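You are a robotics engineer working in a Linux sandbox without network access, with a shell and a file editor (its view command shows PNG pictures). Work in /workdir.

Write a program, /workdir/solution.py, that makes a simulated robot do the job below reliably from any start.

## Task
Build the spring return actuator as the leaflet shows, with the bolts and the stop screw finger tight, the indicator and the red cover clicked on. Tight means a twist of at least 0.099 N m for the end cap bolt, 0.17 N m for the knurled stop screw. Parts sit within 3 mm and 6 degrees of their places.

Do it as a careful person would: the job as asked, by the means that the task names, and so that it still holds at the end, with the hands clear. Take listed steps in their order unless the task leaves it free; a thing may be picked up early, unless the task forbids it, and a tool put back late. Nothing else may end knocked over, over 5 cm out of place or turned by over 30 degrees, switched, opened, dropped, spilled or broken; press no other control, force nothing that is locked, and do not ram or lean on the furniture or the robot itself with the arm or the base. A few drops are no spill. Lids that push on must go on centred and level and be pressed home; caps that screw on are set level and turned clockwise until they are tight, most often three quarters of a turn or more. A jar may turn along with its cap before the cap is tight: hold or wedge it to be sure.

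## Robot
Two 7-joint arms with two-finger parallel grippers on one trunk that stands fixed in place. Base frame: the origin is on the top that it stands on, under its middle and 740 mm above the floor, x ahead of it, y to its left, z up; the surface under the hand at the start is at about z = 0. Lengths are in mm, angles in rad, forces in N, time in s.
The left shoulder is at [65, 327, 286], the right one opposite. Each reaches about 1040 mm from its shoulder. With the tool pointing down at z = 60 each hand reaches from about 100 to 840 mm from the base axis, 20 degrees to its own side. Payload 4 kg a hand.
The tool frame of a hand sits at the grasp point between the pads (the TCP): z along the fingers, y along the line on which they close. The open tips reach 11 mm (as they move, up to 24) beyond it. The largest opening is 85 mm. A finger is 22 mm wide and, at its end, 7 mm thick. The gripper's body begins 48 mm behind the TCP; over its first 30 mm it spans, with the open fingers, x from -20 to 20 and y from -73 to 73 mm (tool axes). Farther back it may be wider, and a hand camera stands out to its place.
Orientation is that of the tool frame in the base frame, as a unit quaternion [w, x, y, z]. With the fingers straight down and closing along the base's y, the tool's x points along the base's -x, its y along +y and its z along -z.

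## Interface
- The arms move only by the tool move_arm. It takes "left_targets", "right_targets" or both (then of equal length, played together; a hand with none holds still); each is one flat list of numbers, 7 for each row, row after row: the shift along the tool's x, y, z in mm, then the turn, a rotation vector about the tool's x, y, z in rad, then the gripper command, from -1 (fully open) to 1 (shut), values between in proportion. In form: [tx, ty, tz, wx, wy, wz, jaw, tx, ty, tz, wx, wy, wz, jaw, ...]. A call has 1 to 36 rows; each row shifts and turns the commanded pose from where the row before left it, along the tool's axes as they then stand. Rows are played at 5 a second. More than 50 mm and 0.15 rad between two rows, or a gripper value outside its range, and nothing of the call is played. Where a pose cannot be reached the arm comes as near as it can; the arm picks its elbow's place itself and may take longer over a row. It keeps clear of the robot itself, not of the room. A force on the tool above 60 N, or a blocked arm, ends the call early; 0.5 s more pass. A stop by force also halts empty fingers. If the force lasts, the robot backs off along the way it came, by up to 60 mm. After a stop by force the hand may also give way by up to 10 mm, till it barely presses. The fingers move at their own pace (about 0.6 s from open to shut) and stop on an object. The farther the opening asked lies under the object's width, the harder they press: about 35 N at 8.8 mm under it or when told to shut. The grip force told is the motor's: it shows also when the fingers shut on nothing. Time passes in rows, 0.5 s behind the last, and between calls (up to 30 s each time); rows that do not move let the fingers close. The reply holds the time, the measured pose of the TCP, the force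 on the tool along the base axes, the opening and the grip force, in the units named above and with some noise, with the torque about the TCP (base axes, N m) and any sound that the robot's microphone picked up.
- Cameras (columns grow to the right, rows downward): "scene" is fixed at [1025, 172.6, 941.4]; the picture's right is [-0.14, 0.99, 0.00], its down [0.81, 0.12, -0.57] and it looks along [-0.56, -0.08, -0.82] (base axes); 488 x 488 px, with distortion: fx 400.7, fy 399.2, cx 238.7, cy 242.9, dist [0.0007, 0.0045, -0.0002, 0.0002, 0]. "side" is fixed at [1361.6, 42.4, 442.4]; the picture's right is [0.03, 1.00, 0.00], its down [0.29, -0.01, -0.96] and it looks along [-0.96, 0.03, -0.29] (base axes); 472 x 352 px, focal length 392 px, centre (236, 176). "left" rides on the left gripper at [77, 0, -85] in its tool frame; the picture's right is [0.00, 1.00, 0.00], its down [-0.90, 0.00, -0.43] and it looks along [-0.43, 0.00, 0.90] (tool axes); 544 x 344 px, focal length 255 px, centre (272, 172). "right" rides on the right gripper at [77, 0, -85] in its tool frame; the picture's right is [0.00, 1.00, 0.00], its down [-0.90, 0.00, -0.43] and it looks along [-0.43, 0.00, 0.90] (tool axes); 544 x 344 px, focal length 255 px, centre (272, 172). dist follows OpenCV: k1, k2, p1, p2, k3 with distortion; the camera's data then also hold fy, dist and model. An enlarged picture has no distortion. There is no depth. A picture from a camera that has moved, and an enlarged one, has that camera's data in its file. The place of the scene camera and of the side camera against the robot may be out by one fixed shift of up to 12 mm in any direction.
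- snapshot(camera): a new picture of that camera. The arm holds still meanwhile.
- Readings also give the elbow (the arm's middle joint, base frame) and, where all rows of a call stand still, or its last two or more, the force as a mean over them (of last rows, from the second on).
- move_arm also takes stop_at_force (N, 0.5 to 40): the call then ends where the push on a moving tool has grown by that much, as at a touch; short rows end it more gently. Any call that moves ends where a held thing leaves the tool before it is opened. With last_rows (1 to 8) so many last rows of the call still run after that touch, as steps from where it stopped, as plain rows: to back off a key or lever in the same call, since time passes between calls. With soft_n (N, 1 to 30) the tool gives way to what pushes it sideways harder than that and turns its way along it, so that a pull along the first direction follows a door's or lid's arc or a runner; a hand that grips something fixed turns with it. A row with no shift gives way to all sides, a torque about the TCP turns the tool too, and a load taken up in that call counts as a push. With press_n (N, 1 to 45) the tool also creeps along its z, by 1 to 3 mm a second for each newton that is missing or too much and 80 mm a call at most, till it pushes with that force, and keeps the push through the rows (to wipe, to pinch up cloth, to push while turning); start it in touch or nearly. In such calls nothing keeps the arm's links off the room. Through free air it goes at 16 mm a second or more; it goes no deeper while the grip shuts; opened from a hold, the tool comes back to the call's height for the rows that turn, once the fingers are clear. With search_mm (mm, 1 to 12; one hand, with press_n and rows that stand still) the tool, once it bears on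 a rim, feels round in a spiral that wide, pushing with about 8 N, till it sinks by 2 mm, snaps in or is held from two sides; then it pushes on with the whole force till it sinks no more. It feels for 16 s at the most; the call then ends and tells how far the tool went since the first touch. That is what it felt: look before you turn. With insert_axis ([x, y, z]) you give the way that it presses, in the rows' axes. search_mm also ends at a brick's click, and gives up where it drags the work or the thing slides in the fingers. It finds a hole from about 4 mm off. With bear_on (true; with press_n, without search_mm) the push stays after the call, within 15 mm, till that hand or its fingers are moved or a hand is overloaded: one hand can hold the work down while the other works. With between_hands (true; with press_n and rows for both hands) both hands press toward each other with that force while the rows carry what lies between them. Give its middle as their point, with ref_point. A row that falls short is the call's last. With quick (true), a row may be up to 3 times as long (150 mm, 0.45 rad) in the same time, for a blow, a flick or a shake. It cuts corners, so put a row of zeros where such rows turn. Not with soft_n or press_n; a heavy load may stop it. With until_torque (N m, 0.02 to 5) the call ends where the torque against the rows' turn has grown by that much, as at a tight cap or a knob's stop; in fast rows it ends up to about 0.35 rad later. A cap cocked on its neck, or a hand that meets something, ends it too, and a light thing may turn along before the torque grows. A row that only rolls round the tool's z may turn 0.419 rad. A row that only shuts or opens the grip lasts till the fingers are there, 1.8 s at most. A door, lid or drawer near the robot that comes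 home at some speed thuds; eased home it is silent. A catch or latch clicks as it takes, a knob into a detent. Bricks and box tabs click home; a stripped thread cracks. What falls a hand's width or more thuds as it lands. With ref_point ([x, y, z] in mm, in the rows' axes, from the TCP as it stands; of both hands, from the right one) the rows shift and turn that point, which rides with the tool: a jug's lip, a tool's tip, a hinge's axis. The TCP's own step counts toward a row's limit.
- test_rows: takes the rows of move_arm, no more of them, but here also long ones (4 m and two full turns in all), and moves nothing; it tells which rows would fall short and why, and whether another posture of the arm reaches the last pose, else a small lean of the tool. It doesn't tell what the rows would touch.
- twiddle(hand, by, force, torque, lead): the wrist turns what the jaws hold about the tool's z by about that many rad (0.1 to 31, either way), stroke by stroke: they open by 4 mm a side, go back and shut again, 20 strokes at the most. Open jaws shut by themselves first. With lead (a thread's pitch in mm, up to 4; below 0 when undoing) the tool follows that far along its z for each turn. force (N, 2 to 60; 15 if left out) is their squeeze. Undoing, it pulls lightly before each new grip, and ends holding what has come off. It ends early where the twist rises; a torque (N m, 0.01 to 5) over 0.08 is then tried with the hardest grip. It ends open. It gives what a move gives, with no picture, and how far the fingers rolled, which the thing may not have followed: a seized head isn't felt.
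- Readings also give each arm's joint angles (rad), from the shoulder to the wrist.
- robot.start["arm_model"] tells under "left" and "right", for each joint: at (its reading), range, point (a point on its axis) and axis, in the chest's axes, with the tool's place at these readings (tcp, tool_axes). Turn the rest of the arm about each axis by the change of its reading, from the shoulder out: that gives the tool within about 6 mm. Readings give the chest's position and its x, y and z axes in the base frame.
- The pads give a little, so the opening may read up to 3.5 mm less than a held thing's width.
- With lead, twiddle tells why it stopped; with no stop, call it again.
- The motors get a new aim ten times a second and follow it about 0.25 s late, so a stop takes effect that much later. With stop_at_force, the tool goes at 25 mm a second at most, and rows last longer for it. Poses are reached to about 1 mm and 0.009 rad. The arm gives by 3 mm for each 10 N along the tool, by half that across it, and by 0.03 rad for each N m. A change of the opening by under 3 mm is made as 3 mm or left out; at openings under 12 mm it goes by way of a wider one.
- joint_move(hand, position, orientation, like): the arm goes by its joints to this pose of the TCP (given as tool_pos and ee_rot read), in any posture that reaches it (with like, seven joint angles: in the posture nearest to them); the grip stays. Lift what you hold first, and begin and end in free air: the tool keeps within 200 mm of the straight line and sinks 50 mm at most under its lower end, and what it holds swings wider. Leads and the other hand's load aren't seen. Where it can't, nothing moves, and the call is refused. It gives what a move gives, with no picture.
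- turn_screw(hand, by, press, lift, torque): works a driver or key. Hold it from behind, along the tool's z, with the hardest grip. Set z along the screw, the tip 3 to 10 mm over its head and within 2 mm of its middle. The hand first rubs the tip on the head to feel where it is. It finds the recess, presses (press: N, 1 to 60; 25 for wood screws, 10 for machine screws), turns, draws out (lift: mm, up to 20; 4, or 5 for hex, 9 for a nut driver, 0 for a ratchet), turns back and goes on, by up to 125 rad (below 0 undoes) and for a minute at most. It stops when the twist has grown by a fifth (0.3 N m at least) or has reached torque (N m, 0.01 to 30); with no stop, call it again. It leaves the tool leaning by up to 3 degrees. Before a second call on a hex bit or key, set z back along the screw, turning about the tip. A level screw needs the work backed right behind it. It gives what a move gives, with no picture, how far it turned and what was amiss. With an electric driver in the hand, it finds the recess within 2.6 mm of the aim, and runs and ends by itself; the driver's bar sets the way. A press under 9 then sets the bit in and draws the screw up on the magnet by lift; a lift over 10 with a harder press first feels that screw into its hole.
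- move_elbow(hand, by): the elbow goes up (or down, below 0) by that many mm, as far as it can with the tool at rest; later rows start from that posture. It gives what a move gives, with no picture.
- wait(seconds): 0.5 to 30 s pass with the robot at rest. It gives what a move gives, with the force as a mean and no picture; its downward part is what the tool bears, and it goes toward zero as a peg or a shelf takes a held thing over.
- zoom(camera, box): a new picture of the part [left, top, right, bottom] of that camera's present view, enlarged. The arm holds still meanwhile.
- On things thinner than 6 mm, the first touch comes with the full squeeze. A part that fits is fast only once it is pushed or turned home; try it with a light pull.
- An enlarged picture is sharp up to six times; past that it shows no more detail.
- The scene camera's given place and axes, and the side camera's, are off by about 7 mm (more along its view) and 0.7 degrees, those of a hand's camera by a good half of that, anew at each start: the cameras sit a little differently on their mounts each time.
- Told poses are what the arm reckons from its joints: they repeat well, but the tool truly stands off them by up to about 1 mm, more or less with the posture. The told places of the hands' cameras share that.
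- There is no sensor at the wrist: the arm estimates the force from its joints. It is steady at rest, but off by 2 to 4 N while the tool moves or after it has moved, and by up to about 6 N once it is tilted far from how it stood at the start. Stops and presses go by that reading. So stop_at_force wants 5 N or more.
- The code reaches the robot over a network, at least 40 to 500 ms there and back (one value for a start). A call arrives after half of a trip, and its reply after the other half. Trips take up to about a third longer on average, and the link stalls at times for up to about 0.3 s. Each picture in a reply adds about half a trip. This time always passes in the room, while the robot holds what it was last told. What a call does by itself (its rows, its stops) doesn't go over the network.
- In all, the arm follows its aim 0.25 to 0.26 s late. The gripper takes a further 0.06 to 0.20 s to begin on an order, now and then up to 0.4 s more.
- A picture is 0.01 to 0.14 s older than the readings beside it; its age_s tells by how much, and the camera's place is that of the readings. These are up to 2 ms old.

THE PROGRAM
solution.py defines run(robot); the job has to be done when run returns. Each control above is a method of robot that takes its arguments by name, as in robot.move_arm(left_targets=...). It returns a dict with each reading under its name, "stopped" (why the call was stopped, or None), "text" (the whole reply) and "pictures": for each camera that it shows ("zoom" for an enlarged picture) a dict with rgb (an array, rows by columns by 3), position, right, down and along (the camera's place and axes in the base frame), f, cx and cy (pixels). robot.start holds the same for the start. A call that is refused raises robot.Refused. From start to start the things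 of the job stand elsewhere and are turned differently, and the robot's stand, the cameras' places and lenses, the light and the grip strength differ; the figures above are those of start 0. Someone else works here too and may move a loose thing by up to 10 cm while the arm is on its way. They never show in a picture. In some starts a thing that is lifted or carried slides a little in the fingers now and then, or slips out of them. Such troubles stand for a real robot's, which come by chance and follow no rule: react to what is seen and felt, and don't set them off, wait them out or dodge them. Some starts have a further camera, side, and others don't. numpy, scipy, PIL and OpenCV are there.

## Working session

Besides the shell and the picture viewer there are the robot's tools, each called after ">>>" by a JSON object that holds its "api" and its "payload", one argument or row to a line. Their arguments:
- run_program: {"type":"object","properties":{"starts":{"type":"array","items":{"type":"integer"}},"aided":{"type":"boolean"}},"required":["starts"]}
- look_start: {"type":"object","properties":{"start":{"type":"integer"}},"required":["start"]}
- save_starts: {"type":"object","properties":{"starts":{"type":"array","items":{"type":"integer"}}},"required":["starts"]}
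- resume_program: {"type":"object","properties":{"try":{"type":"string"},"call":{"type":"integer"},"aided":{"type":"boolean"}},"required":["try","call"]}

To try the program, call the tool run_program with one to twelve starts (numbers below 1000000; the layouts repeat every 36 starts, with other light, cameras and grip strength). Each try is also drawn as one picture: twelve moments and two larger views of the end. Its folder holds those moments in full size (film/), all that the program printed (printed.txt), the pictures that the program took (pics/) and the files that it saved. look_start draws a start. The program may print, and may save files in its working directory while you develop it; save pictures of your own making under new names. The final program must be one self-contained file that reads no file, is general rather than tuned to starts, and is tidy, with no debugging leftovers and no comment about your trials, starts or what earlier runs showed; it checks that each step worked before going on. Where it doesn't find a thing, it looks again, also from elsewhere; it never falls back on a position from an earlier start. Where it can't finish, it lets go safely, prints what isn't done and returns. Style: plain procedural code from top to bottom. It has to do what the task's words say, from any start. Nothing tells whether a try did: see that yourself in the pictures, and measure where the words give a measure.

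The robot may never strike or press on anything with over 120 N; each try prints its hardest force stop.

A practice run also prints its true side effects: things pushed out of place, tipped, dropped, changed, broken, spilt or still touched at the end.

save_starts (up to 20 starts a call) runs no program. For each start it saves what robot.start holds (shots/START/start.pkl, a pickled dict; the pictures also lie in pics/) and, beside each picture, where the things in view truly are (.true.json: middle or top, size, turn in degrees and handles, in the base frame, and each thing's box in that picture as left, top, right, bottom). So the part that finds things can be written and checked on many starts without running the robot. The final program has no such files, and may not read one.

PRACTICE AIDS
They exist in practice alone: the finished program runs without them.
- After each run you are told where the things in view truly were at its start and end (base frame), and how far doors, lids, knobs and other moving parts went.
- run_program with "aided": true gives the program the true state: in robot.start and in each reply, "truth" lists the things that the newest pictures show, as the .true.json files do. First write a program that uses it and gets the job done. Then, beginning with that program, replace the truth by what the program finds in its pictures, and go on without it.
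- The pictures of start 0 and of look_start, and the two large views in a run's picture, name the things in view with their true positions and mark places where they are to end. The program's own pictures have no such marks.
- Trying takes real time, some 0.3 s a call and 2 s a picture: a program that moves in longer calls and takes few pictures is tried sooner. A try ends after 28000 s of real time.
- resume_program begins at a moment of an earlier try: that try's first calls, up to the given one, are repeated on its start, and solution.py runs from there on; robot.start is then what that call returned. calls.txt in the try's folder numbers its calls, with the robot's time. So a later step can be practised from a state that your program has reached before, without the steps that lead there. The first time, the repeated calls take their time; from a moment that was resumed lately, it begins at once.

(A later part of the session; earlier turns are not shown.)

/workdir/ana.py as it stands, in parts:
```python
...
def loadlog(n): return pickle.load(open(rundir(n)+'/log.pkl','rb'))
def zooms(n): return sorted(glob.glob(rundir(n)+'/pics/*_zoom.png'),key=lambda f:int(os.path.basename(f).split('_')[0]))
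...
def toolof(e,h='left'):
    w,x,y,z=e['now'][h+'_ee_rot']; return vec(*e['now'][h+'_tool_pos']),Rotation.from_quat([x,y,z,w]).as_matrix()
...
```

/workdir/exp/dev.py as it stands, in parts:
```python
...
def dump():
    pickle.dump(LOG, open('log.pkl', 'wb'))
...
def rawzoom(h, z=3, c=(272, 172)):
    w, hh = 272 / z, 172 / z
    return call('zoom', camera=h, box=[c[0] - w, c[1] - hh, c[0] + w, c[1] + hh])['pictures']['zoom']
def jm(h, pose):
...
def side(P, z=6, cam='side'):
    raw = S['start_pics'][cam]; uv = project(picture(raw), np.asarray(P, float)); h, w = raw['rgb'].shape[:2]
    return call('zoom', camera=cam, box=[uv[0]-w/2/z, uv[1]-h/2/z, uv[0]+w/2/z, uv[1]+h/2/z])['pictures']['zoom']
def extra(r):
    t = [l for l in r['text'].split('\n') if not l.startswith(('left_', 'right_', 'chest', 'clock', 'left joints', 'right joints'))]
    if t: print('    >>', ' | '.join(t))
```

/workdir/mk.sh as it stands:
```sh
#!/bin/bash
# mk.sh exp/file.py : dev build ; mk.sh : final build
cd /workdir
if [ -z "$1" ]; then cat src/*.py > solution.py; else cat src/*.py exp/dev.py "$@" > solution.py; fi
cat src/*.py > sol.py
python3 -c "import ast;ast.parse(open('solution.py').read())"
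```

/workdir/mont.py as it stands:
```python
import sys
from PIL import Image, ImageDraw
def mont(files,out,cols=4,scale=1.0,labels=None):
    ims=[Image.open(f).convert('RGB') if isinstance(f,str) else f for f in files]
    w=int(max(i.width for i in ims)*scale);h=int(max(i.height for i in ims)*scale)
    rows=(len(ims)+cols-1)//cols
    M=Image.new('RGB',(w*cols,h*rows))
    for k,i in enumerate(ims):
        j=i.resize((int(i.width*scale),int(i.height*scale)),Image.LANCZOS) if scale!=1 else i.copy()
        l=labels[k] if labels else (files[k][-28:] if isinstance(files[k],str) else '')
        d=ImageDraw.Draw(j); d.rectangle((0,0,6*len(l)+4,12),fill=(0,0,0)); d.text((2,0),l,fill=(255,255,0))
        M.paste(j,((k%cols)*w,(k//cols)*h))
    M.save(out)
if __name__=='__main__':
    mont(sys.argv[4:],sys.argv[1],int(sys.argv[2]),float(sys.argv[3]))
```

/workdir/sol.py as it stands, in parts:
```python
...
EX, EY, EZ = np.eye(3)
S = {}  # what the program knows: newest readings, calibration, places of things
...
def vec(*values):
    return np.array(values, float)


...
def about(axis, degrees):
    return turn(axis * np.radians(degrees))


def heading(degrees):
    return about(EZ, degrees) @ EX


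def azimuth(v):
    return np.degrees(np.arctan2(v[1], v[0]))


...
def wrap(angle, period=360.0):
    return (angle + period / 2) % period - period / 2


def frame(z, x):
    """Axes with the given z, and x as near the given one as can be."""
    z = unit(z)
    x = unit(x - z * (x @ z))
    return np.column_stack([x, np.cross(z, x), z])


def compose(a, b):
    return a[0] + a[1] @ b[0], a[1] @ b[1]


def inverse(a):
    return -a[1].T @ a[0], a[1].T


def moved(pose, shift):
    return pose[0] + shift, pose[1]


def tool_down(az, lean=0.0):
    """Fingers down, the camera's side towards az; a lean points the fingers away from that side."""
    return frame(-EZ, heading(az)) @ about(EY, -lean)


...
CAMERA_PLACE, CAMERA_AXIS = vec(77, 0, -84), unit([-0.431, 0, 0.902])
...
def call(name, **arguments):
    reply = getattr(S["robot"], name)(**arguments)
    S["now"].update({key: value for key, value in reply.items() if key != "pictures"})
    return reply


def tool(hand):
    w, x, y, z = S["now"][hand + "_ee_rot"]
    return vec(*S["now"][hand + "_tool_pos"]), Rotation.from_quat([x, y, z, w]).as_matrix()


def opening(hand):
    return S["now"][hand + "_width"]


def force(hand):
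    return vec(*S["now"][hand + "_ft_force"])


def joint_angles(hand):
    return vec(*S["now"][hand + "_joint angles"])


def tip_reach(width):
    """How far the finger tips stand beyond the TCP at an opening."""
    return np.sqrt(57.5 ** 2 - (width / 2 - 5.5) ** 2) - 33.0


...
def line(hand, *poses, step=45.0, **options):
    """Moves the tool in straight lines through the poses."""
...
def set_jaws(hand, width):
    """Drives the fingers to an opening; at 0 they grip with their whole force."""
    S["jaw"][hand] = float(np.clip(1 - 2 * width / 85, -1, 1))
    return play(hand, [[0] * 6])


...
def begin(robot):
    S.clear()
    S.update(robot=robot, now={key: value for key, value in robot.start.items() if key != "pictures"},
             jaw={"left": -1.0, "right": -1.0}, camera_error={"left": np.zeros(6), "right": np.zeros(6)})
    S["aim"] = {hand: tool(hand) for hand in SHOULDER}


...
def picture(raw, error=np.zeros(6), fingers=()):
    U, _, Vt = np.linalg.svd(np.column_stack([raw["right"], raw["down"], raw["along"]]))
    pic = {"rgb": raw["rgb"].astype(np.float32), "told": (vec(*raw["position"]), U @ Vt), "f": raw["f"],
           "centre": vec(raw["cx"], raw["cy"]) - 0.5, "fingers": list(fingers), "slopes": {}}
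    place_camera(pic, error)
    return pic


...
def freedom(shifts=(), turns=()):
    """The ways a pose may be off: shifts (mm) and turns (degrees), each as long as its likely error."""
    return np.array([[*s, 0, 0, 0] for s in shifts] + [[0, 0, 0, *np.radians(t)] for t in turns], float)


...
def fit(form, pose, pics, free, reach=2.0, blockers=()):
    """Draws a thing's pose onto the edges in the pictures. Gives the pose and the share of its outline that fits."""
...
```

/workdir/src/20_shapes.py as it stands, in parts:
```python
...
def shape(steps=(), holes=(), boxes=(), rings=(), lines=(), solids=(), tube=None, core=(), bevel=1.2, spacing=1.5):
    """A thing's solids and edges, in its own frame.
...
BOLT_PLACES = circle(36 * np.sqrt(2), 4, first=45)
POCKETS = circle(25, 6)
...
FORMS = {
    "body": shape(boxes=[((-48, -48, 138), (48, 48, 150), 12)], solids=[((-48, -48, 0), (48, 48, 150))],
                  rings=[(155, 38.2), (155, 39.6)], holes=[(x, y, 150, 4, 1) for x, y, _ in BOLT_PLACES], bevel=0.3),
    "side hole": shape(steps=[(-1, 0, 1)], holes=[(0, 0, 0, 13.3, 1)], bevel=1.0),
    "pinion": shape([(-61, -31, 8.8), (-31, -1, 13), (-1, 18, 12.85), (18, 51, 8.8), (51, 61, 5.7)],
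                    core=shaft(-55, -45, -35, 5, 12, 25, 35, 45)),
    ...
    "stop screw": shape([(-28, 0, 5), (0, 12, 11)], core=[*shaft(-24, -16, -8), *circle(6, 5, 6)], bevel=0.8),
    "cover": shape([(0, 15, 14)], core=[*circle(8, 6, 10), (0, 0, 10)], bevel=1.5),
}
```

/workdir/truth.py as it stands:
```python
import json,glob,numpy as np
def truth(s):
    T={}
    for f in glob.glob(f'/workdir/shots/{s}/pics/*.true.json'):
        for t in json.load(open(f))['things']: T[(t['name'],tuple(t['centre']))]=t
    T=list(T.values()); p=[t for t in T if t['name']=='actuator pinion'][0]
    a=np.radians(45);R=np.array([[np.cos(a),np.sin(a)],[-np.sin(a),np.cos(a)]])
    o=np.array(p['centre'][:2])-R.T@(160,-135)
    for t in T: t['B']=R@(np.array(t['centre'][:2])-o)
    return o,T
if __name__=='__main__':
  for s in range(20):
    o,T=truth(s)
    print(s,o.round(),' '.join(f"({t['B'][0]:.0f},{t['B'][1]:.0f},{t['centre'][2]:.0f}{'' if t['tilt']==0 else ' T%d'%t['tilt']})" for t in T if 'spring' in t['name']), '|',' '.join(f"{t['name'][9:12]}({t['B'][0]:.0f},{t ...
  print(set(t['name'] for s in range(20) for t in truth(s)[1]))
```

View /workdir/v/a.png

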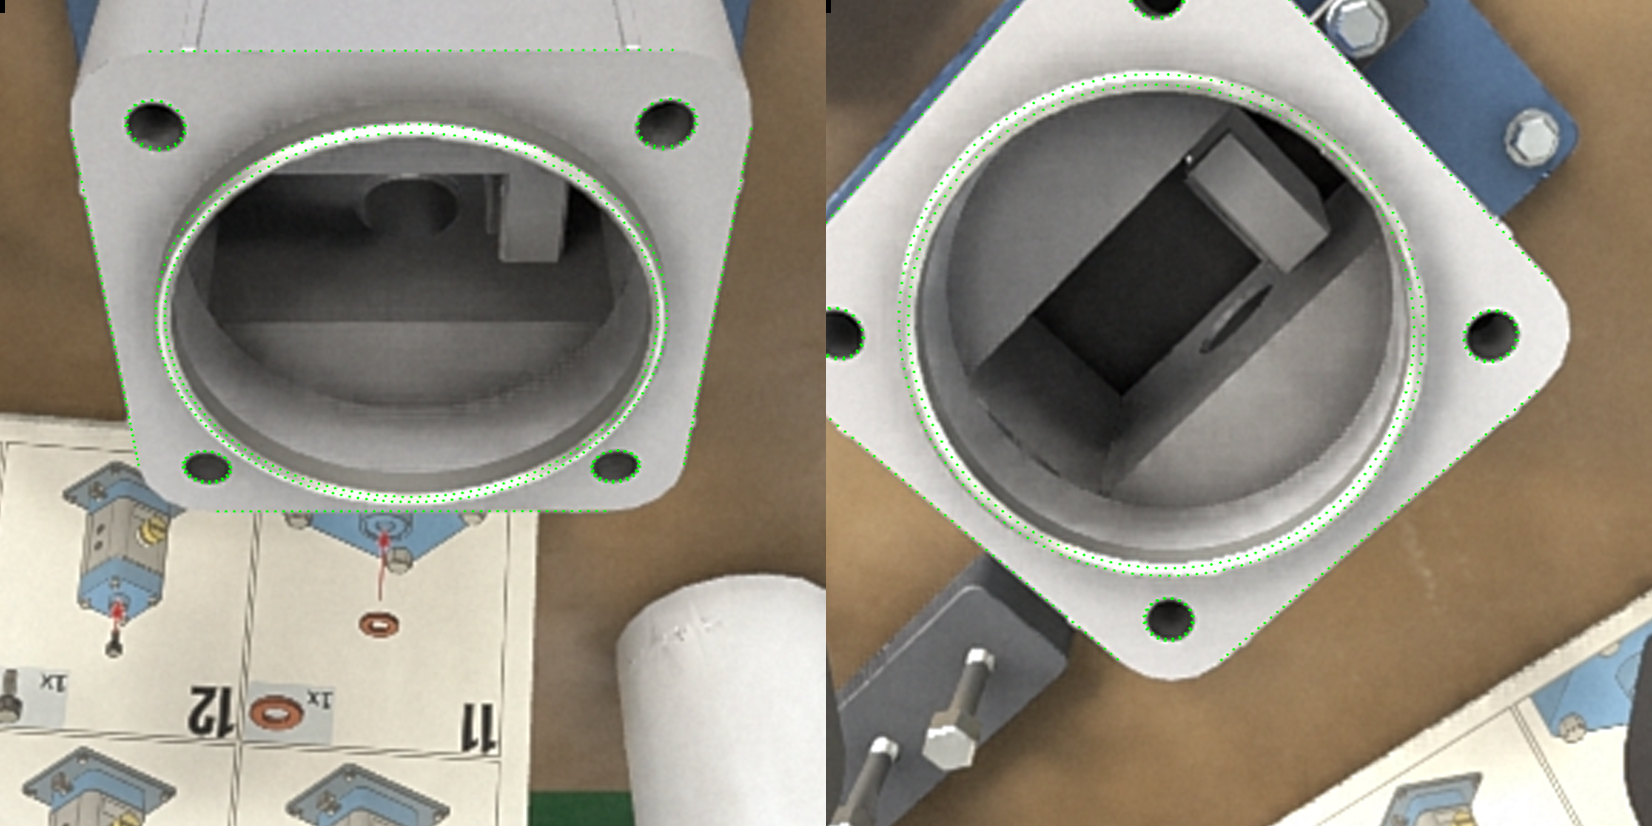

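```bash
cd /workdir; python3 - <<'E'
s=open('src/20_shapes.py').read()
s=s.replace('rings=[(155, 38.2), (155, 39.6)], holes=[(x, y, 150, 4, 1) for x, y, _ in BOLT_PLACES], bevel=0.3),','rings=[(154.8, 37.5), (155.1, 39.8)], holes=[(x, y, 150, 4.05, 1) for x, y, _ in BOLT_PLACES],\n                  bevel=0.05),')
s=s.replace('shape([(0, 15, 14)], core','shape([(0, 17, 13.9)], core')
open('src/20_shapes.py','w').write(s)
E
tail -5 runs/008_start0/calls.txt; python3 -c "
from ana import *
import truth
L=loadlog(7)
for a,b in zip(L,L[1:]):
    if b['name']=='joint_move': 
        d=np.abs(vec(*b['now']['left_joint angles'])-a['now']['left_joint angles']); print(round(b['now']['clock']-a['now']['clock'],1),d.max().round(2),d.argmax(),np.linalg.norm(toolof(a)[0]-toolof(b)[0]).round())
"
cat > exp/common.py <<'E'
B0=(vec(364.87,201.35,-1),about(EZ,45))
CAL0=vec(*CALVALS)
def b(*p): return B0[0]+B0[1]@vec(*p)
def toB(p): return (p-B0[0])@B0[1]
def inB(p,R=np.eye(3)): return compose(B0,(vec(*p),R))
def lookat(h,P,r):
    T=tool(h); Y=(P-T[0])@T[1]-CAMERA_PLACE; d=Y@CAMERA_AXIS; dn=np.cross(CAMERA_AXIS,EY)
    c=(272+254.8*Y[1]/d,172+254.8*(Y@dn)/d); z=float(np.clip(172/(254.8*r/d),1,6))
    c=(np.clip(c[0],272/z,544-272/z),np.clip(c[1],172/z,344-172/z))
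    return picture(rawzoom(h,z,(float(c[0]),float(c[1]))),CAL0)
def show(tag,pose,s): print('  ',tag,toB(pose[0]),'z',pose[1][:,2]@B0[1],'yaw',round(azimuth(pose[1][:,0])-45,1),round(s,2))
def says(h,tag,r): print(f"[{S.get('ncall')}] {tag} t={S['now']['clock']} B={toB(tool(h)[0])} F={force(h)@B0[1]} w={opening(h)} {r['stopped']}"); extra(r)
E
python3 -c "
import numpy as np
s=open('/workdir/exp/common.py').read().replace('CALVALS',str(np.load('/workdir/cal0.npy')[5:].round(5).tolist())); open('/workdir/exp/common.py','w').write(s)"
cat > exp/e4.py <<'E'
def grab(h,name,pose,az,zt,wd,off=vec(0,0,0),hover=60,extra_open=14):
    "tips at part-z zt"
    R=tool_down(az); form=FORMS[name]
    G=lambda q:(q[0]+off+EZ*(zt+tip_reach(wd)),R)
    jm(h,moved(G(pose),EZ*(hover+50))); set_jaws(h,wd+extra_open); pics=[lookat(h,pose[0],form['size']+10)]
    line(h,moved(G(pose),EZ*25)); pics.append(lookat(h,pose[0],form['size']+5))
    pose,s=fit(form,pose,pics,freedom([3*EX,3*EY,.5*EZ],[3*EZ]),3.0); show(name,pose,s)
    r=line(h,G(pose),stop_at_force=10); says(h,'down',r)
    r=set_jaws(h,0); says(h,'grip',r); held=compose(inverse(tool(h)),pose); held[0][1]=0 if name!='seal' else held[0][1]
    return held
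def run(robot):
    begin(robot); S['start_pics']=START_PICS; t0=time.time(); h='left'
    try: steps(h)
    finally: print(time.time()-t0); dump()
START_PICS=None
def sidez(P,z=6):
    raw=dict(position=[1361.6,42.4,442.4],right=[0.03,1,0],down=[0.29,-0.01,-0.96],along=[-0.96,0.03,-0.29],f=392,cx=236,cy=176,rgb=np.zeros((352,472,3)))
    S['start_pics']={'side':raw}; side(P,z)
def lower(h,T,z0,z1,n,**o):
    for z in np.linspace(z0,z1,n+1)[1:]:
        r=line(h,T(z),step=4,stop_at_force=10); says(h,f'  z={z:.1f} got {z+tool(h)[0][2]-T(z)[0][2]:.1f}',r)
        if r['stopped']: break
def steps(h):
    line(h,moved(S['aim'][h],EZ*120))
    held=grab(h,'piston',inB((-139.86,-97.08,76.3),about(EZ,28.7)),315+28.7,2,16,hover=80)
    line(h,moved(S['aim'][h],EZ*170)); T=lambda z:compose(inB((0,0,z)),inverse(held))
    jm(h,T(250)); sidez(b(0,0,330),3); line(h,T(228)); lookat(h,b(0,0,190),80)
    line(h,T(178),stop_at_force=10); lookat(h,b(0,0,165),70); lower(h,T,178,130,8); sidez(b(0,0,160))
    set_jaws(h,28); line(h,moved(S['aim'][h],EZ*70)); p=lookat(h,b(0,0,150),60)
    zt=tool(h)[0][2]-70-tip_reach(16)-2+1
    pis,s=fit(FORMS['piston'],inB((0,0,zt)),[p],freedom([.3*EX,.3*EY,3*EZ],[3*EZ]),3.0); show('piston in',pis,s)
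    for k,(u,v) in enumerate([(-254,-245),(-174,84),(-185,32),(-199,-222),(-57,-167),(-319,-192)]):
        line(h,moved(S['aim'][h],EZ*(260-S['aim'][h][0][2])))
        jm(h,(b(u,v,240),tool_down(340)))
        held=grab(h,'spring',inB((u,v,19)),340,8,15.6)
        r=line(h,moved(S['aim'][h],EZ*220)); says(h,'up',r)
        az=min((45+60*k+90,45+60*k-90),key=lambda a:abs(wrap(a-340))); P=compose(pis,(POCKETS[k],np.eye(3)))[0]; R=tool_down(az)
        T=lambda z:(P+EZ*(z+19)-R@held[0],R)
        jm(h,T(70)); line(h,T(5)); lookat(h,P+EZ*20,40); lower(h,T,5,-9,2)
        r=set_jaws(h,22); line(h,moved(S['aim'][h],EZ*60))
    lookat(h,b(0,0,160),60); sidez(b(0,0,160))
E
./mk.sh exp/common.py exp/e4.py
```

```text
81 130.1 s move_arm
82 130.3 s zoom
83 131.4 s move_arm
84 132.5 s move_arm
85 132.7 s zoom
5.8 1.95 0 327.0
2.6 0.52 0 251.0
8.1 2.4 6 59.0
8.5 2.54 6 396.0
4.5 1.37 0 189.0
5.8 1.73 0 136.0
2.3 0.46 1 85.0
5.3 1.45 6 227.0
5.5 1.52 6 54.0
2.8 0.63 0 163.0
3.1 0.7 6 121.0
3.9 0.97 6 74.0
4.1 1.02 6 459.0
2.3 0.47 3 87.0
3.4 0.86 1 306.0
2.5 0.56 3 162.0
```

>>> {"api": "resume_program", "payload": {
  "try": "008_start0",
  "call": 85
}}

```text
start 0: the program ran to its end; ended at 312 s after 129 calls; force stops 0; side effects: none; picture: runs/009_start0/film.png
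truly, at the start (base frame, mm): actuator pinion middle [573.0, 219.0, 19.0], turned 45.0 degrees; pinion bush middle [610.0, 264.0, 23.0], turned 45.0 degrees; thrust collar middle [651.0, 297.0, 21.0], turned 45.0 degrees; actuator piston middle [334.0, 34.0, 51.0], turned 74.0 degrees; return spring middle [358.0, -152.0, 19.0], turned 172.0 degrees; return spring middle [182.0, 138.0, 19.0], turned 29.0 degrees; return spring middle [211.0, 93.0, 19.0], turned 28.0 degrees; return spring middle [381.0, -96.0, 19.0], turned 130.0 degrees; return spring middle [442.0, 43.0, 19.0], turned 138.0 degrees; return spring middle [274.0, -160.0, 19.0], turned -136.0 degrees; end cap seal middle [138.0, 4.0, 17.0], turned 45.0 degrees; actuator end cap middle [497.0, 115.0, 26.0], turned -38.0 degrees; sealing washer middle [518.0, 331.0, 16.0], turned 45.0 degrees; indicator cap middle [689.0, 335.0, 25.0], turned 45.0 degrees; end cap bolt middle [430.0, 345.0, 34.0], turned 45.0 degrees; end cap bolt middle [462.0, 378.0, 34.0], turned 45.0 degrees
truly, at the end (base frame, mm): actuator pinion middle [375.0, 191.0, 100.0], turned 45.0 degrees; pinion bush middle [397.0, 168.0, 100.0], turned 45.0 degrees; thrust collar middle [408.0, 157.0, 99.0], turned 45.0 degrees; actuator piston middle [364.0, 202.0, 125.0], turned 45.0 degrees; return spring middle [382.0, 219.0, 163.0], turned 148.0 degrees; return spring middle [358.0, 226.0, 163.0], turned 64.0 degrees; return spring middle [340.0, 209.0, 163.0], turned -58.0 degrees; return spring middle [346.0, 184.0, 163.0], turned 105.0 degrees; return spring middle [371.0, 177.0, 163.0], turned 173.0 degrees; return spring middle [388.0, 196.0, 163.0], turned 138.0 degrees; end cap seal middle [138.0, 4.0, 17.0], turned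 45.0 degrees; actuator end cap middle [497.0, 115.0, 26.0], turned -38.0 degrees; sealing washer middle [518.0, 331.0, 16.0], turned 45.0 degrees; indicator cap middle [416.0, 149.0, 100.0], turned 45.0 degrees; end cap bolt middle [430.0, 345.0, 34.0], turned 45.0 degrees; end cap bolt middle [462.0, 378.0, 34.0], turned 45.0 degrees
  z=-9.0 got -6.6 t=183.2 B=[ 25.44  -0.2  195.7 ] F=[-0.21 -1.2   3.9 ] w=16.1 None
   spring [-173.61   83.87   19.2 ] z [0. 0. 1.] yaw -0.0 0.85
[50] down t=198.5 B=[-174.1    83.52   51.7 ] F=[-0.28 -1.41 -0.3 ] w=29.5 None
[51] grip t=199.8 B=[-174.03   83.59   51.9 ] F=[-0.42 -1.7  -0.2 ] w=16.1 None
[52] up t=201.9 B=[-174.25   84.37  271.9 ] F=[ 0.14 -0.42 -1.2 ] w=16.1 None
[56]   z=-2.0 got -1.8 t=207.2 B=[ 12.86  21.44 200.6 ] F=[ 0.28  0.14 -0.6 ] w=16.1 None
[57]   z=-9.0 got -6.6 t=208.3 B=[ 12.78  21.23 195.8 ] F=[-0.42  0.57  7.7 ] w=16.1 None
   spring [-185.26   31.43   19.05] z [0. 0. 1.] yaw -0.0 0.83
[67] down t=220.6 B=[-184.99   31.9    51.4 ] F=[0.85 0.   0.4 ] w=29.5 None
[68] grip t=221.7 B=[-185.21   31.41   51.4 ] F=[1.2  0.21 0.  ] w=15.6 None
[69] up t=223.5 B=[-185.06   31.98  271.9 ] F=[ 0.21 -0.07 -2.7 ] w=15.6 None
[73]   z=-2.0 got -2.0 t=232.8 B=[-11.68  21.51 200.  ] F=[0.49 0.64 0.1 ] w=15.6 None
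[74]   z=-9.0 got -6.4 t=233.9 B=[-12.18  21.3  195.6 ] F=[-0.64  1.77  4.8 ] w=15.6 None
   spring [-199.29 -222.26   18.95] z [0. 0. 1.] yaw -0.0 0.86
[84] down t=250.7 B=[-199.42 -222.09   51.1 ] F=[ 0.21  0.64 -1.2 ] w=29.5 None
[85] grip t=251.8 B=[-199.28 -221.95   50.9 ] F=[ 0.35  0.35 -1.1 ] w=16.1 None
[86] up t=253.6 B=[-199.06 -221.88  271.5 ] F=[-0.99 -1.27 -1.5 ] w=16.1 None
[90]   z=-2.0 got -2.4 t=259.5 B=[-24.76   0.23 199.2 ] F=[ 0.49  1.06 -0.4 ] w=16.1 None
[91]   z=-9.0 got -6.4 t=260.5 B=[-25.12   0.3  195.2 ] F=[1.56 1.56 5.8 ] w=16.1 None
   spring [ -57.21 -166.74   18.83] z [0. 0. 1.] yaw 0.0 0.74
[101] down t=273.2 B=[ -56.79 -166.58   51.2 ] F=[ 0.07 -0.49  0.  ] w=29.5 None
[102] grip t=274.2 B=[ -56.72 -166.65   51.5 ] F=[ 0.   -0.71  0.3 ] w=15.6 None
[103] up t=276.6 B=[ -57.15 -166.37  270.8 ] F=[ 0.35  1.48 -0.7 ] w=15.6 None
[107]   z=-2.0 got -1.8 t=281.9 B=[-11.96 -22.19 200.6 ] F=[-0.07  0.78  0.7 ] w=15.6 None
[108]   z=-9.0 got -6.8 t=283.0 B=[-11.89 -21.98 195.6 ] F=[0.14 1.84 5.5 ] w=15.6 None
   spring [-319.44 -191.13   18.9 ] z [0. 0. 1.] yaw -0.0 0.77
[118] down t=295.3 B=[-319.06 -191.4    51.  ] F=[ 1.27  0.42 -0.3 ] w=29.5 None
[119] grip t=296.4 B=[-319.06 -191.4    51.5 ] F=[1.48 0.49 0.1 ] w=16.1 None
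[120] up t=298.2 B=[-319.48 -190.55  272.7 ] F=[-1.77  0.21 -1.8 ] w=16.1 None
[124]   z=-2.0 got -1.9 t=308.0 B=[ 12.43 -21.98 200.4 ] F=[-0.78 -0.07  0.4 ] w=16.1 None
[125]   z=-9.0 got -6.6 t=309.1 B=[ 12.08 -21.76 195.7 ] F=[-0.85  0.14  3.8 ] w=16.1 None
183.01967597007751
```

```bash
cd /workdir; head -32 runs/009_start0/printed.txt; python3 -c "
from ana import *
Z=zooms(9); print(len(Z)); mont(Z[:10]+Z[-3:],'v/a.png',4,0.75)"
```

```text
   piston [-140.09  -97.16   76.26] z [0. 0. 1.] yaw 28.9 0.63
[7] down t=142.2 B=[-140.09  -97.28  102.3 ] F=[ 1.41  1.27 -0.6 ] w=30.0 None
[8] grip t=143.3 B=[-140.02  -97.35  102.4 ] F=[1.48 0.92 0.  ] w=15.6 None
[16]   z=172.0 got 171.8 t=154.0 B=[ -0.16  -0.06 197.9 ] F=[-1.77 -0.92 -2.7 ] w=15.6 None
[17]   z=166.0 got 165.6 t=155.0 B=[ -0.01  -0.06 191.7 ] F=[ 0.71  0.85 -2.3 ] w=15.6 None
[18]   z=160.0 got 160.1 t=156.1 B=[ -0.16  -0.62 186.2 ] F=[-0.42  0.42 -2.8 ] w=15.6 None
[19]   z=154.0 got 156.6 t=157.2 B=[  0.2   -0.69 182.7 ] F=[-1.91 -0.78  3.7 ] w=15.6 None
[20]   z=148.0 got 150.6 t=158.2 B=[ -0.08  -0.69 176.7 ] F=[-1.77 -2.19  3.2 ] w=15.6 None
[21]   z=142.0 got 150.8 t=159.6 B=[ -0.16  -0.48 176.9 ] F=[-0.42 -0.99 -1.3 ] w=15.6 stopped in row 2 (left hand): the force on the tool changed by as much as was asked; the commanded pose now lies on the row's line, as far along as the tool got
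    >> stopped in row 2 (left hand): the force on the tool changed by as much as was asked; the commanded pose now lies on the row's line, as far along as the tool got
   piston in [  0.43  -0.19 150.69] z [0. 0. 1.] yaw -0.2 0.61
   spring [-254.59 -245.46   18.91] z [0. 0. 1.] yaw -0.0 0.8
[33] down t=172.8 B=[-254.57 -244.86   51.1 ] F=[-0.35 -0.92 -1.  ] w=28.1 None
[34] grip t=173.8 B=[-254.5  -244.93   51.5 ] F=[-0.14 -0.99 -0.6 ] w=16.1 None
[35] up t=175.7 B=[-254.71 -245.71  272.2 ] F=[ 0.28 -0.71 -0.6 ] w=16.1 None
[39]   z=-2.0 got -1.8 t=182.2 B=[ 25.44  -0.06 200.5 ] F=[-0.71 -0.57  0.2 ] w=16.1 None
[40]   z=-9.0 got -6.6 t=183.2 B=[ 25.44  -0.2  195.7 ] F=[-0.21 -1.2   3.9 ] w=16.1 None
   spring [-173.61   83.87   19.2 ] z [0. 0. 1.] yaw -0.0 0.85
[50] down t=198.5 B=[-174.1    83.52   51.7 ] F=[-0.28 -1.41 -0.3 ] w=29.5 None
[51] grip t=199.8 B=[-174.03   83.59   51.9 ] F=[-0.42 -1.7  -0.2 ] w=16.1 None
[52] up t=201.9 B=[-174.25   84.37  271.9 ] F=[ 0.14 -0.42 -1.2 ] w=16.1 None
[56]   z=-2.0 got -1.8 t=207.2 B=[ 12.86  21.44 200.6 ] F=[ 0.28  0.14 -0.6 ] w=16.1 None
[57]   z=-9.0 got -6.6 t=208.3 B=[ 12.78  21.23 195.8 ] F=[-0.42  0.57  7.7 ] w=16.1 None
   spring [-185.26   31.43   19.05] z [0. 0. 1.] yaw -0.0 0.83
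[67] down t=220.6 B=[-184.99   31.9    51.4 ] F=[0.85 0.   0.4 ] w=29.5 None
[68] grip t=221.7 B=[-185.21   31.41   51.4 ] F=[1.2  0.21 0.  ] w=15.6 None
[69] up t=223.5 B=[-185.06   31.98  271.9 ] F=[ 0.21 -0.07 -2.7 ] w=15.6 None
[73]   z=-2.0 got -2.0 t=232.8 B=[-11.68  21.51 200.  ] F=[0.49 0.64 0.1 ] w=15.6 None
[74]   z=-9.0 got -6.4 t=233.9 B=[-12.18  21.3  195.6 ] F=[-0.64  1.77  4.8 ] w=15.6 None
   spring [-199.29 -222.26   18.95] z [0. 0. 1.] yaw -0.0 0.86
[84] down t=250.7 B=[-199.42 -222.09   51.1 ] F=[ 0.21  0.64 -1.2 ] w=29.5 None
[85] grip t=251.8 B=[-199.28 -221.95   50.9 ] F=[ 0.35  0.35 -1.1 ] w=16.1 None
28
```

View /workdir/v/a.png

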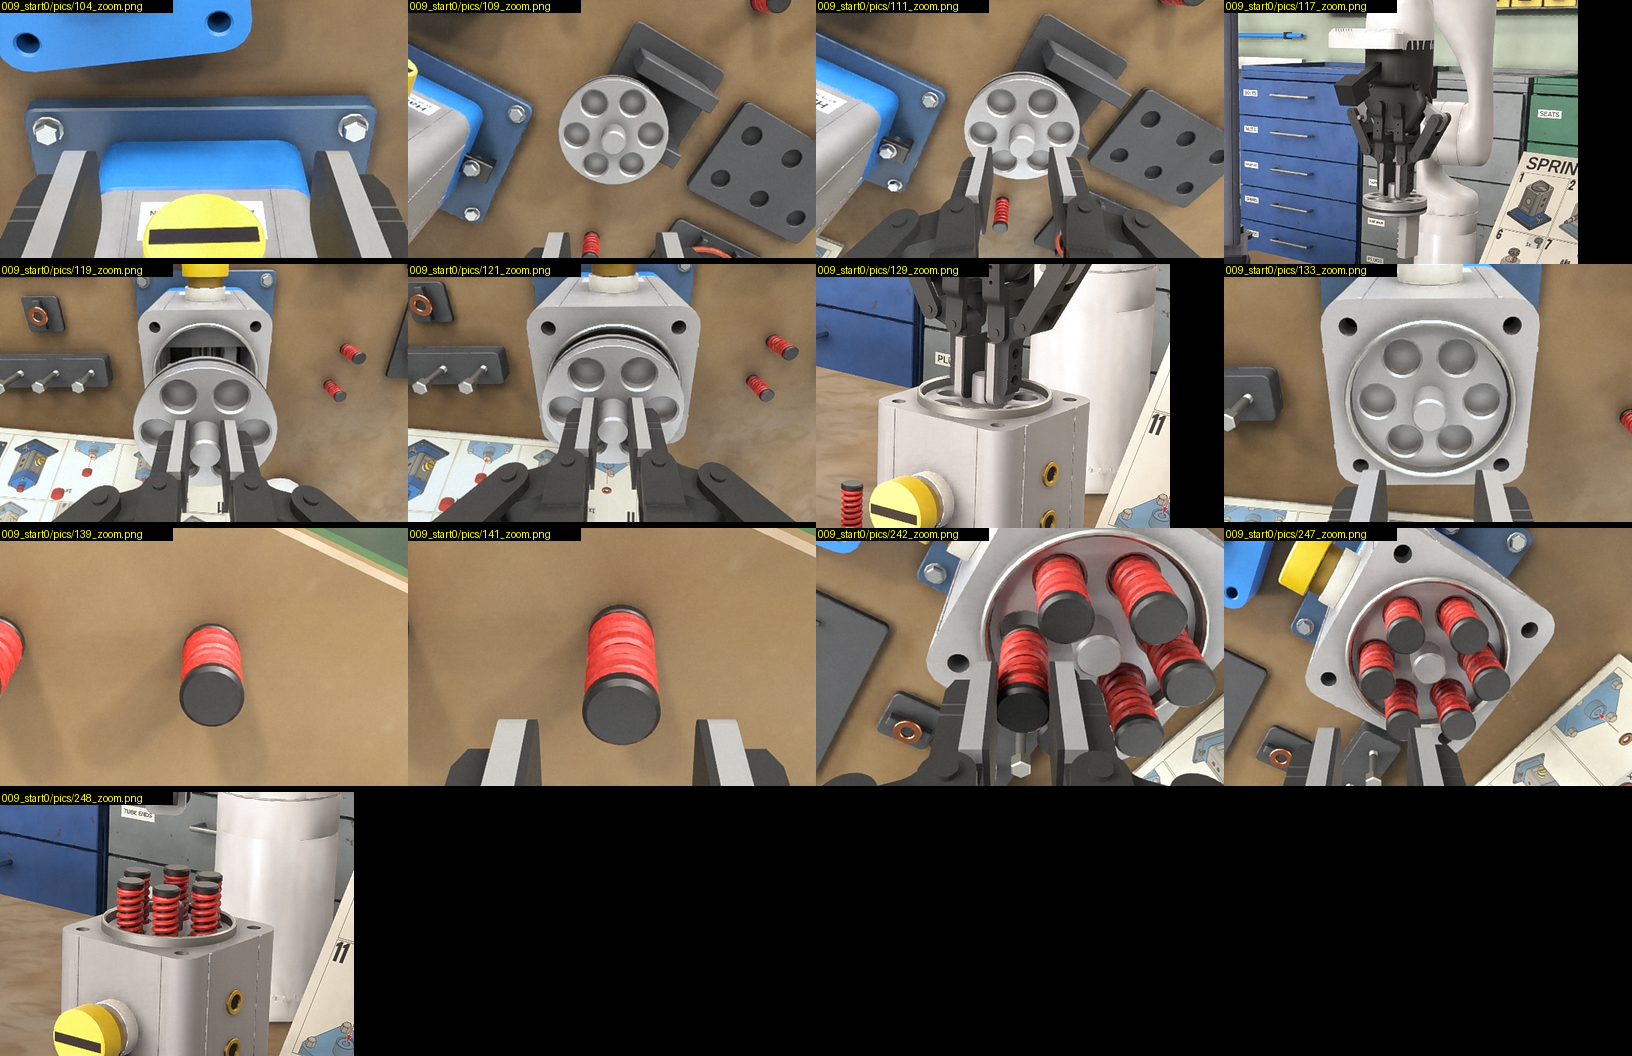

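```bash
cd /workdir; tail -1 runs/009_start0/calls.txt
python3 - <<'E'
s=open('exp/e4.py').read()
open('exp/common.py','a').write(s[:s.index('def steps')])
open('exp/e4.py','w').write(s[s.index('def steps'):])
E
cat > exp/e5.py <<'E'
def up(h,z): line(h,moved(S['aim'][h],EZ*(z-S['aim'][h][0][2])))
def steps(h):
    up(h,260)
    # seal
    form=FORMS['seal']; pose=inB((-300.4,20.3,16.9))
    def wall(c,ang,roll=15):
        r=heading(ang); z=-np.cos(np.radians(roll))*EZ-np.sin(np.radians(roll))*r; R=frame(z,heading(ang-90))
        return c+42.6*r-z*(tip_reach(4.6)-2.8),R
    G=wall(pose[0],45); jm(h,moved(G,EZ*200)); set_jaws(h,16); line(h,moved(G,EZ*90)); pics=[lookat(h,pose[0],55)]
    pose,s=fit(form,pose,pics,freedom([3*EX,3*EY,.3*EZ]),3.0); show('seal',pose,s); G=wall(pose[0],45)
    line(h,moved(G,EZ*20)); says(h,'down',line(h,G,stop_at_force=10)); lookat(h,pose[0],55); says(h,'grip',set_jaws(h,0)); lookat(h,pose[0],55)
    up(h,240); T=lambda z:wall(b(0,0,z),75); jm(h,T(220)); p=lookat(h,b(0,0,220),55); sidez(b(0,0,200))
    q,s=fit(form,inB((0,0,220)),[p],freedom([2*EX,2*EY,2*EZ],[5*EX,5*EY]),3.0); show('held seal',q,s)
    line(h,T(170)); lower(h,T,170,157.5,3); sidez(b(0,0,160)); lookat(h,b(0,0,155),55); says(h,'open',set_jaws(h,10)); sidez(b(0,0,160))
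    r=heading(75); line(h,moved(S['aim'][h],EZ*40+r*10),moved(S['aim'][h],EZ*70+r*10)); p=lookat(h,b(0,0,155),55); sidez(b(0,0,160))
    q,s=fit(form,inB((0,0,153)),[p],freedom([1*EX,1*EY,3*EZ],[3*EX,3*EY]),3.0); show('seal',q,s)
    up(h,290); set_jaws(h,30)
    for az in (270,360):
        jm(h,(vec(600,60,230),tool_down(az))); sidez(vec(600,60,330),2.6)
    set_jaws(h,85); sidez(vec(600,60,330),2.6)
    held=grab(h,'end cap',inB((33.07,-154.3,0),about(EZ,-83.4)),315+6.6,38.5,29.6,hover=90)
    up(h,330); T=lambda z:compose(inB((0,0,z),about(EZ,-90)),inverse(held)); jm(h,T(200)); lookat(h,b(0,0,200),80); line(h,T(190)); lower(h,T,190,146,8); sidez(b(0,0,170))
    says(h,'open',set_jaws(h,44)); up(h,300); p=lookat(h,b(0,0,190),70); sidez(b(0,0,170))
    q,s=fit(FORMS['end cap'],inB((0,0,150)),[p],freedom([1*EX,1*EY,3*EZ],[2*EX,2*EY,2*EZ]),3.0); show('cap',q,s)
    for k in range(2):
        held=grab(h,'bolt',inB((148+46*k,55,54)),315,2,13,hover=60)
        up(h,290); P=compose(q,(BOLT_PLACES[2*k],EX))[0]; R=tool_down(315); T=lambda z:(vec(P[0],P[1],z-1)-R@held[0],R)
        line(h,T(255),T(243)); lookat(h,vec(P[0],P[1],210),45); lower(h,T,243,222,3); lower(h,T,222,184,3); sidez(b(0,0,190))
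        for i in range(5):
            r=call('twiddle',hand=h,by=31,force=15,torque=0.15,lead=1.25); says(h,'twiddle',r); print(joint_angles(h)); 
            if 'rolled' in r['text'] and r['stopped']: break
            if i==0: sidez(b(0,0,190))
            if tool(h)[0][2]<186+2+22: break
        S['aim'][h]=tool(h); S['jaw'][h]=1-2*opening(h)/85; sidez(b(0,0,190)); up(h,290)
E
./mk.sh exp/common.py exp/e5.py
```

```text
214 312.2 s zoom
```

>>> {"api": "resume_program", "payload": {
  "try": "009_start0",
  "call": 214
}}

```text
start 0: the program ran to its end; ended at 773 s after 102 calls; force stops 0; side effects: none; picture: runs/010_start0/film.png
truly, at the start (base frame, mm): actuator pinion middle [573.0, 219.0, 19.0], turned 45.0 degrees; pinion bush middle [610.0, 264.0, 23.0], turned 45.0 degrees; thrust collar middle [651.0, 297.0, 21.0], turned 45.0 degrees; actuator piston middle [334.0, 34.0, 51.0], turned 74.0 degrees; return spring middle [358.0, -152.0, 19.0], turned 172.0 degrees; return spring middle [182.0, 138.0, 19.0], turned 29.0 degrees; return spring middle [211.0, 93.0, 19.0], turned 28.0 degrees; return spring middle [381.0, -96.0, 19.0], turned 130.0 degrees; return spring middle [442.0, 43.0, 19.0], turned 138.0 degrees; return spring middle [274.0, -160.0, 19.0], turned -136.0 degrees; end cap seal middle [138.0, 4.0, 17.0], turned 45.0 degrees; actuator end cap middle [497.0, 115.0, 26.0], turned -38.0 degrees; sealing washer middle [518.0, 331.0, 16.0], turned 45.0 degrees; indicator cap middle [689.0, 335.0, 25.0], turned 45.0 degrees; end cap bolt middle [430.0, 345.0, 34.0], turned 45.0 degrees; end cap bolt middle [462.0, 378.0, 34.0], turned 45.0 degrees
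truly, at the end (base frame, mm): pinion bush middle [397.0, 168.0, 100.0], turned 45.0 degrees; thrust collar middle [408.0, 157.0, 99.0], turned 45.0 degrees; actuator piston middle [364.0, 202.0, 125.0], turned 45.0 degrees; return spring middle [382.0, 219.0, 163.0], turned 148.0 degrees; return spring middle [358.0, 226.0, 163.0], turned 64.0 degrees; return spring middle [340.0, 209.0, 163.0], turned -58.0 degrees; return spring middle [346.0, 184.0, 163.0], turned 105.0 degrees; return spring middle [371.0, 177.0, 163.0], turned 173.0 degrees; return spring middle [388.0, 196.0, 163.0], turned 138.0 degrees; end cap seal middle [365.0, 202.0, 152.0], turned 75.0 degrees; actuator end cap middle [364.0, 201.0, 180.0], turned -45.0 degrees; sealing washer middle [518.0, 331.0, 16.0], turned 45.0 degrees; indicator cap middle [416.0, 149.0, 100.0], turned 45.0 degrees; end cap bolt middle [364.0, 252.0, 170.0], turned -76.0 degrees; end cap bolt middle [364.0, 151.0, 170.0], turned 60.0 degrees; end cap bolt middle [495.0, 410.0, 34.0], turned 45.0 degrees
he tool got
    >> stopped in row 4 (left hand): the force on the tool changed by as much as was asked; the commanded pose now lies on the row's line, as far along as the tool got
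[74] twiddle t=456.5 B=[ 35.34  36.57 222.4 ] F=[ 0.92 -0.35  0.  ] w=19.9 None
    >> fingers rolled: 14.835 | strokes: 6
[-0.12  0.14 -0.4   2.02  0.05  0.99  2.76]
[76] twiddle t=526.4 B=[ 36.33  35.72 218.8 ] F=[-1.27 -0.28 -2.7 ] w=19.9 None
    >> fingers rolled: 15.708 | strokes: 6
[-0.15  0.16 -0.44  2.01  0.07  0.99  2.74]
[77] twiddle t=577.8 B=[ 35.62  36.01 216.8 ] F=[ 0.78 -1.34 -1.  ] w=19.9 the twist at the wrist rose to the torque asked for
    >> fingers rolled: 8.762 | strokes: 5 | stopped: the twist at the wrist rose to the torque asked for
[-0.04  0.15 -0.3   2.02  0.04  0.99  1.56]
   bolt [194.29  54.51  53.84] z [0. 0. 1.] yaw 0.2 0.55
[85] down t=586.5 B=[193.8   54.46  80.6 ] F=[1.13 0.57 1.2 ] w=26.9 None
[86] grip t=587.8 B=[193.8   54.46  80.5 ] F=[1.34 0.35 1.2 ] w=12.7 None
[90]   z=236.0 got 235.7 t=593.1 B=[-36.22 -36.83 262.4 ] F=[ 1.13 -0.71 -0.5 ] w=12.7 None
[91]   z=229.0 got 228.0 t=594.1 B=[-36.29 -36.61 254.7 ] F=[-0.21 -1.2  -2.  ] w=12.7 None
[92]   z=222.0 got 221.6 t=595.2 B=[-36.22 -36.97 248.3 ] F=[-1.34 -0.07  0.6 ] w=12.7 None
[93]   z=209.3 got 208.2 t=596.7 B=[-36.5  -36.54 234.9 ] F=[ 0.   -0.42  0.  ] w=12.7 None
[94]   z=196.7 got 197.4 t=598.2 B=[-36.71 -36.47 224.1 ] F=[-1.27 -1.56  3.8 ] w=12.7 None
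[95]   z=184.0 got 197.4 t=599.4 B=[-36.78 -36.4  224.1 ] F=[-0.85 -1.27  1.2 ] w=12.7 stopped in row 3 (left hand): the force on the tool changed by as much as was asked; the commanded pose now lies on the row's line, as far along as the tool got
    >> stopped in row 3 (left hand): the force on the tool changed by as much as was asked; the commanded pose now lies on the row's line, as far along as the tool got
[97] twiddle t=663.0 B=[-37.35 -35.98 220.7 ] F=[ 1.41  0.   -1.2 ] w=19.9 None
    >> fingers rolled: 16.406 | strokes: 6
[-0.38  0.94 -1.76  1.9   0.92  1.51  3.06]
[99] twiddle t=733.7 B=[-36.71 -35.2  218.5 ] F=[-0.28 -1.84 -2.4 ] w=19.9 None
    >> fingers rolled: 15.708 | strokes: 6
[-0.39  0.96 -1.78  1.91  0.93  1.52  3.06]
[100] twiddle t=771.3 B=[-36.15 -35.48 216.9 ] F=[-0.64  0.35 -2.1 ] w=19.9 the twist at the wrist rose to the torque asked for
    >> fingers rolled: 5.166 | strokes: 4 | stopped: the twist at the wrist rose to the torque asked for
[-0.36  0.48 -1.23  1.91  0.49  1.1   1.56]
540.1999695301056
```

```bash
cd /workdir; head -42 runs/010_start0/printed.txt | cut -c1-170 | grep -v '>> stopped'; python3 -c "
from ana import *
Z=zooms(10); print(len(Z)); mont(Z[1:12]+Z[17:26],'v/a.png',4,0.75)"
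```

```text
   seal [-300.35   20.53   16.97] z [0. 0. 1.] yaw 0.0 0.89
[7] down t=324.3 B=[-251.96   20.1    38.2 ] F=[1.2  1.48 0.2 ] w=16.1 None
[9] grip t=325.8 B=[-251.96   20.52   38.  ] F=[1.2  1.34 0.5 ] w=5.3 None
   held seal [  0.94  -0.1  220.51] z [0.04 0.01 1.  ] yaw -0.0 0.62
[16]   z=165.8 got 166.1 t=333.4 B=[ 41.99  23.84 187.  ] F=[-0.99 -0.   -1.3 ] w=5.3 None
[17]   z=161.7 got 161.9 t=334.5 B=[ 41.99  23.99 182.8 ] F=[ 0.35  1.06 -2.2 ] w=5.3 None
[18]   z=157.5 got 158.3 t=335.6 B=[ 41.92  24.2  179.2 ] F=[-0.28 -0.85 -0.5 ] w=5.3 None
[21] open t=337.4 B=[ 41.99  24.13 179.1 ] F=[ 0.07 -1.34 -2.1 ] w=10.1 None
   seal [  0.43  -0.02 152.5 ] z [0.   0.01 1.  ] yaw -0.0 0.5
   end cap [  32.78 -154.67    0.05] z [0. 0. 1.] yaw -83.4 0.7
[39] down t=359.7 B=[  32.94 -154.49   62.7 ] F=[ 0.71 -0.42 -1.7 ] w=43.9 None
[40] grip t=360.9 B=[  32.65 -154.77   62.6 ] F=[ 1.06 -1.63 -2.1 ] w=28.8 None
[45]   z=184.5 got 184.0 t=367.5 B=[ -0.16   0.23 246.6 ] F=[-0.85  0.57 -5.5 ] w=28.8 None
[46]   z=179.0 got 178.9 t=368.6 B=[ -0.16  -0.06 241.5 ] F=[ 0.64 -1.2  -5.1 ] w=28.8 None
[47]   z=173.5 got 173.4 t=369.6 B=[  0.2    0.16 236.  ] F=[-0.71  1.41 -5.6 ] w=28.8 None
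[48]   z=168.0 got 168.6 t=370.7 B=[  0.27  -0.06 231.2 ] F=[-1.13 -0.14 -4.8 ] w=28.8 None
[49]   z=162.5 got 162.9 t=371.8 B=[  0.13   0.23 225.5 ] F=[-0.92  0.07 -2.8 ] w=28.8 None
[50]   z=157.0 got 159.2 t=372.9 B=[  0.27  -0.2  221.8 ] F=[ 1.48 -1.91  0.5 ] w=28.8 None
[51]   z=151.5 got 157.8 t=374.0 B=[  0.27  -0.48 220.4 ] F=[-0.    0.14  7.5 ] w=28.8 None
[52]   z=146.0 got 153.7 t=375.4 B=[ -1.   -0.2 216.3] F=[-2.55  1.98 -2.4 ] w=28.8 stopped in row 2 (left hand): the force on the tool changed by as much as was asked; t
[54] open t=376.8 B=[  0.27   0.08 216.5 ] F=[-0.99 -0.42 -1.1 ] w=43.7 None
   cap [  0.1   -0.48 154.14] z [-0. -0.  1.] yaw -0.1 0.76
   bolt [148.16  54.49  53.89] z [0. 0. 1.] yaw 0.4 0.56
[63] down t=384.9 B=[148.62  54.96  79.8 ] F=[ 0.07  0.49 -1.3 ] w=26.9 None
[64] grip t=386.2 B=[148.62  54.96  80.1 ] F=[ 0.49  0.49 -1.  ] w=12.7 None
[68]   z=236.0 got 236.1 t=390.7 B=[ 36.47  35.86 262.3 ] F=[ 1.34  0.49 -0.5 ] w=12.7 None
[69]   z=229.0 got 228.9 t=391.8 B=[ 36.33  36.29 255.1 ] F=[-1.98 -0.99  0.1 ] w=12.7 None
[70]   z=222.0 got 221.9 t=392.9 B=[ 36.26  36.22 248.1 ] F=[-0.28 -1.41 -0.3 ] w=12.7 None
[71]   z=209.3 got 209.0 t=394.4 B=[ 36.47  35.72 235.2 ] F=[-0.78 -0.64  0.3 ] w=12.7 None
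[72]   z=196.7 got 199.6 t=396.0 B=[ 35.84  35.37 225.8 ] F=[ 0.71  1.27 -2.6 ] w=12.7 stopped in row 4 (left hand): the force on the tool changed by as much as was asked
[74] twiddle t=456.5 B=[ 35.34  36.57 222.4 ] F=[ 0.92 -0.35  0.  ] w=19.9 None
    >> fingers rolled: 14.835 | strokes: 6
[-0.12  0.14 -0.4   2.02  0.05  0.99  2.76]
[76] twiddle t=526.4 B=[ 36.33  35.72 218.8 ] F=[-1.27 -0.28 -2.7 ] w=19.9 None
    >> fingers rolled: 15.708 | strokes: 6
[-0.15  0.16 -0.44  2.01  0.07  0.99  2.74]
[77] twiddle t=577.8 B=[ 35.62  36.01 216.8 ] F=[ 0.78 -1.34 -1.  ] w=19.9 the twist at the wrist rose to the torque asked for
    >> fingers rolled: 8.762 | strokes: 5 | stopped: the twist at the wrist rose to the torque asked for
[-0.04  0.15 -0.3   2.02  0.04  0.99  1.56]
   bolt [194.29  54.51  53.84] z [0. 0. 1.] yaw 0.2 0.55
32
```

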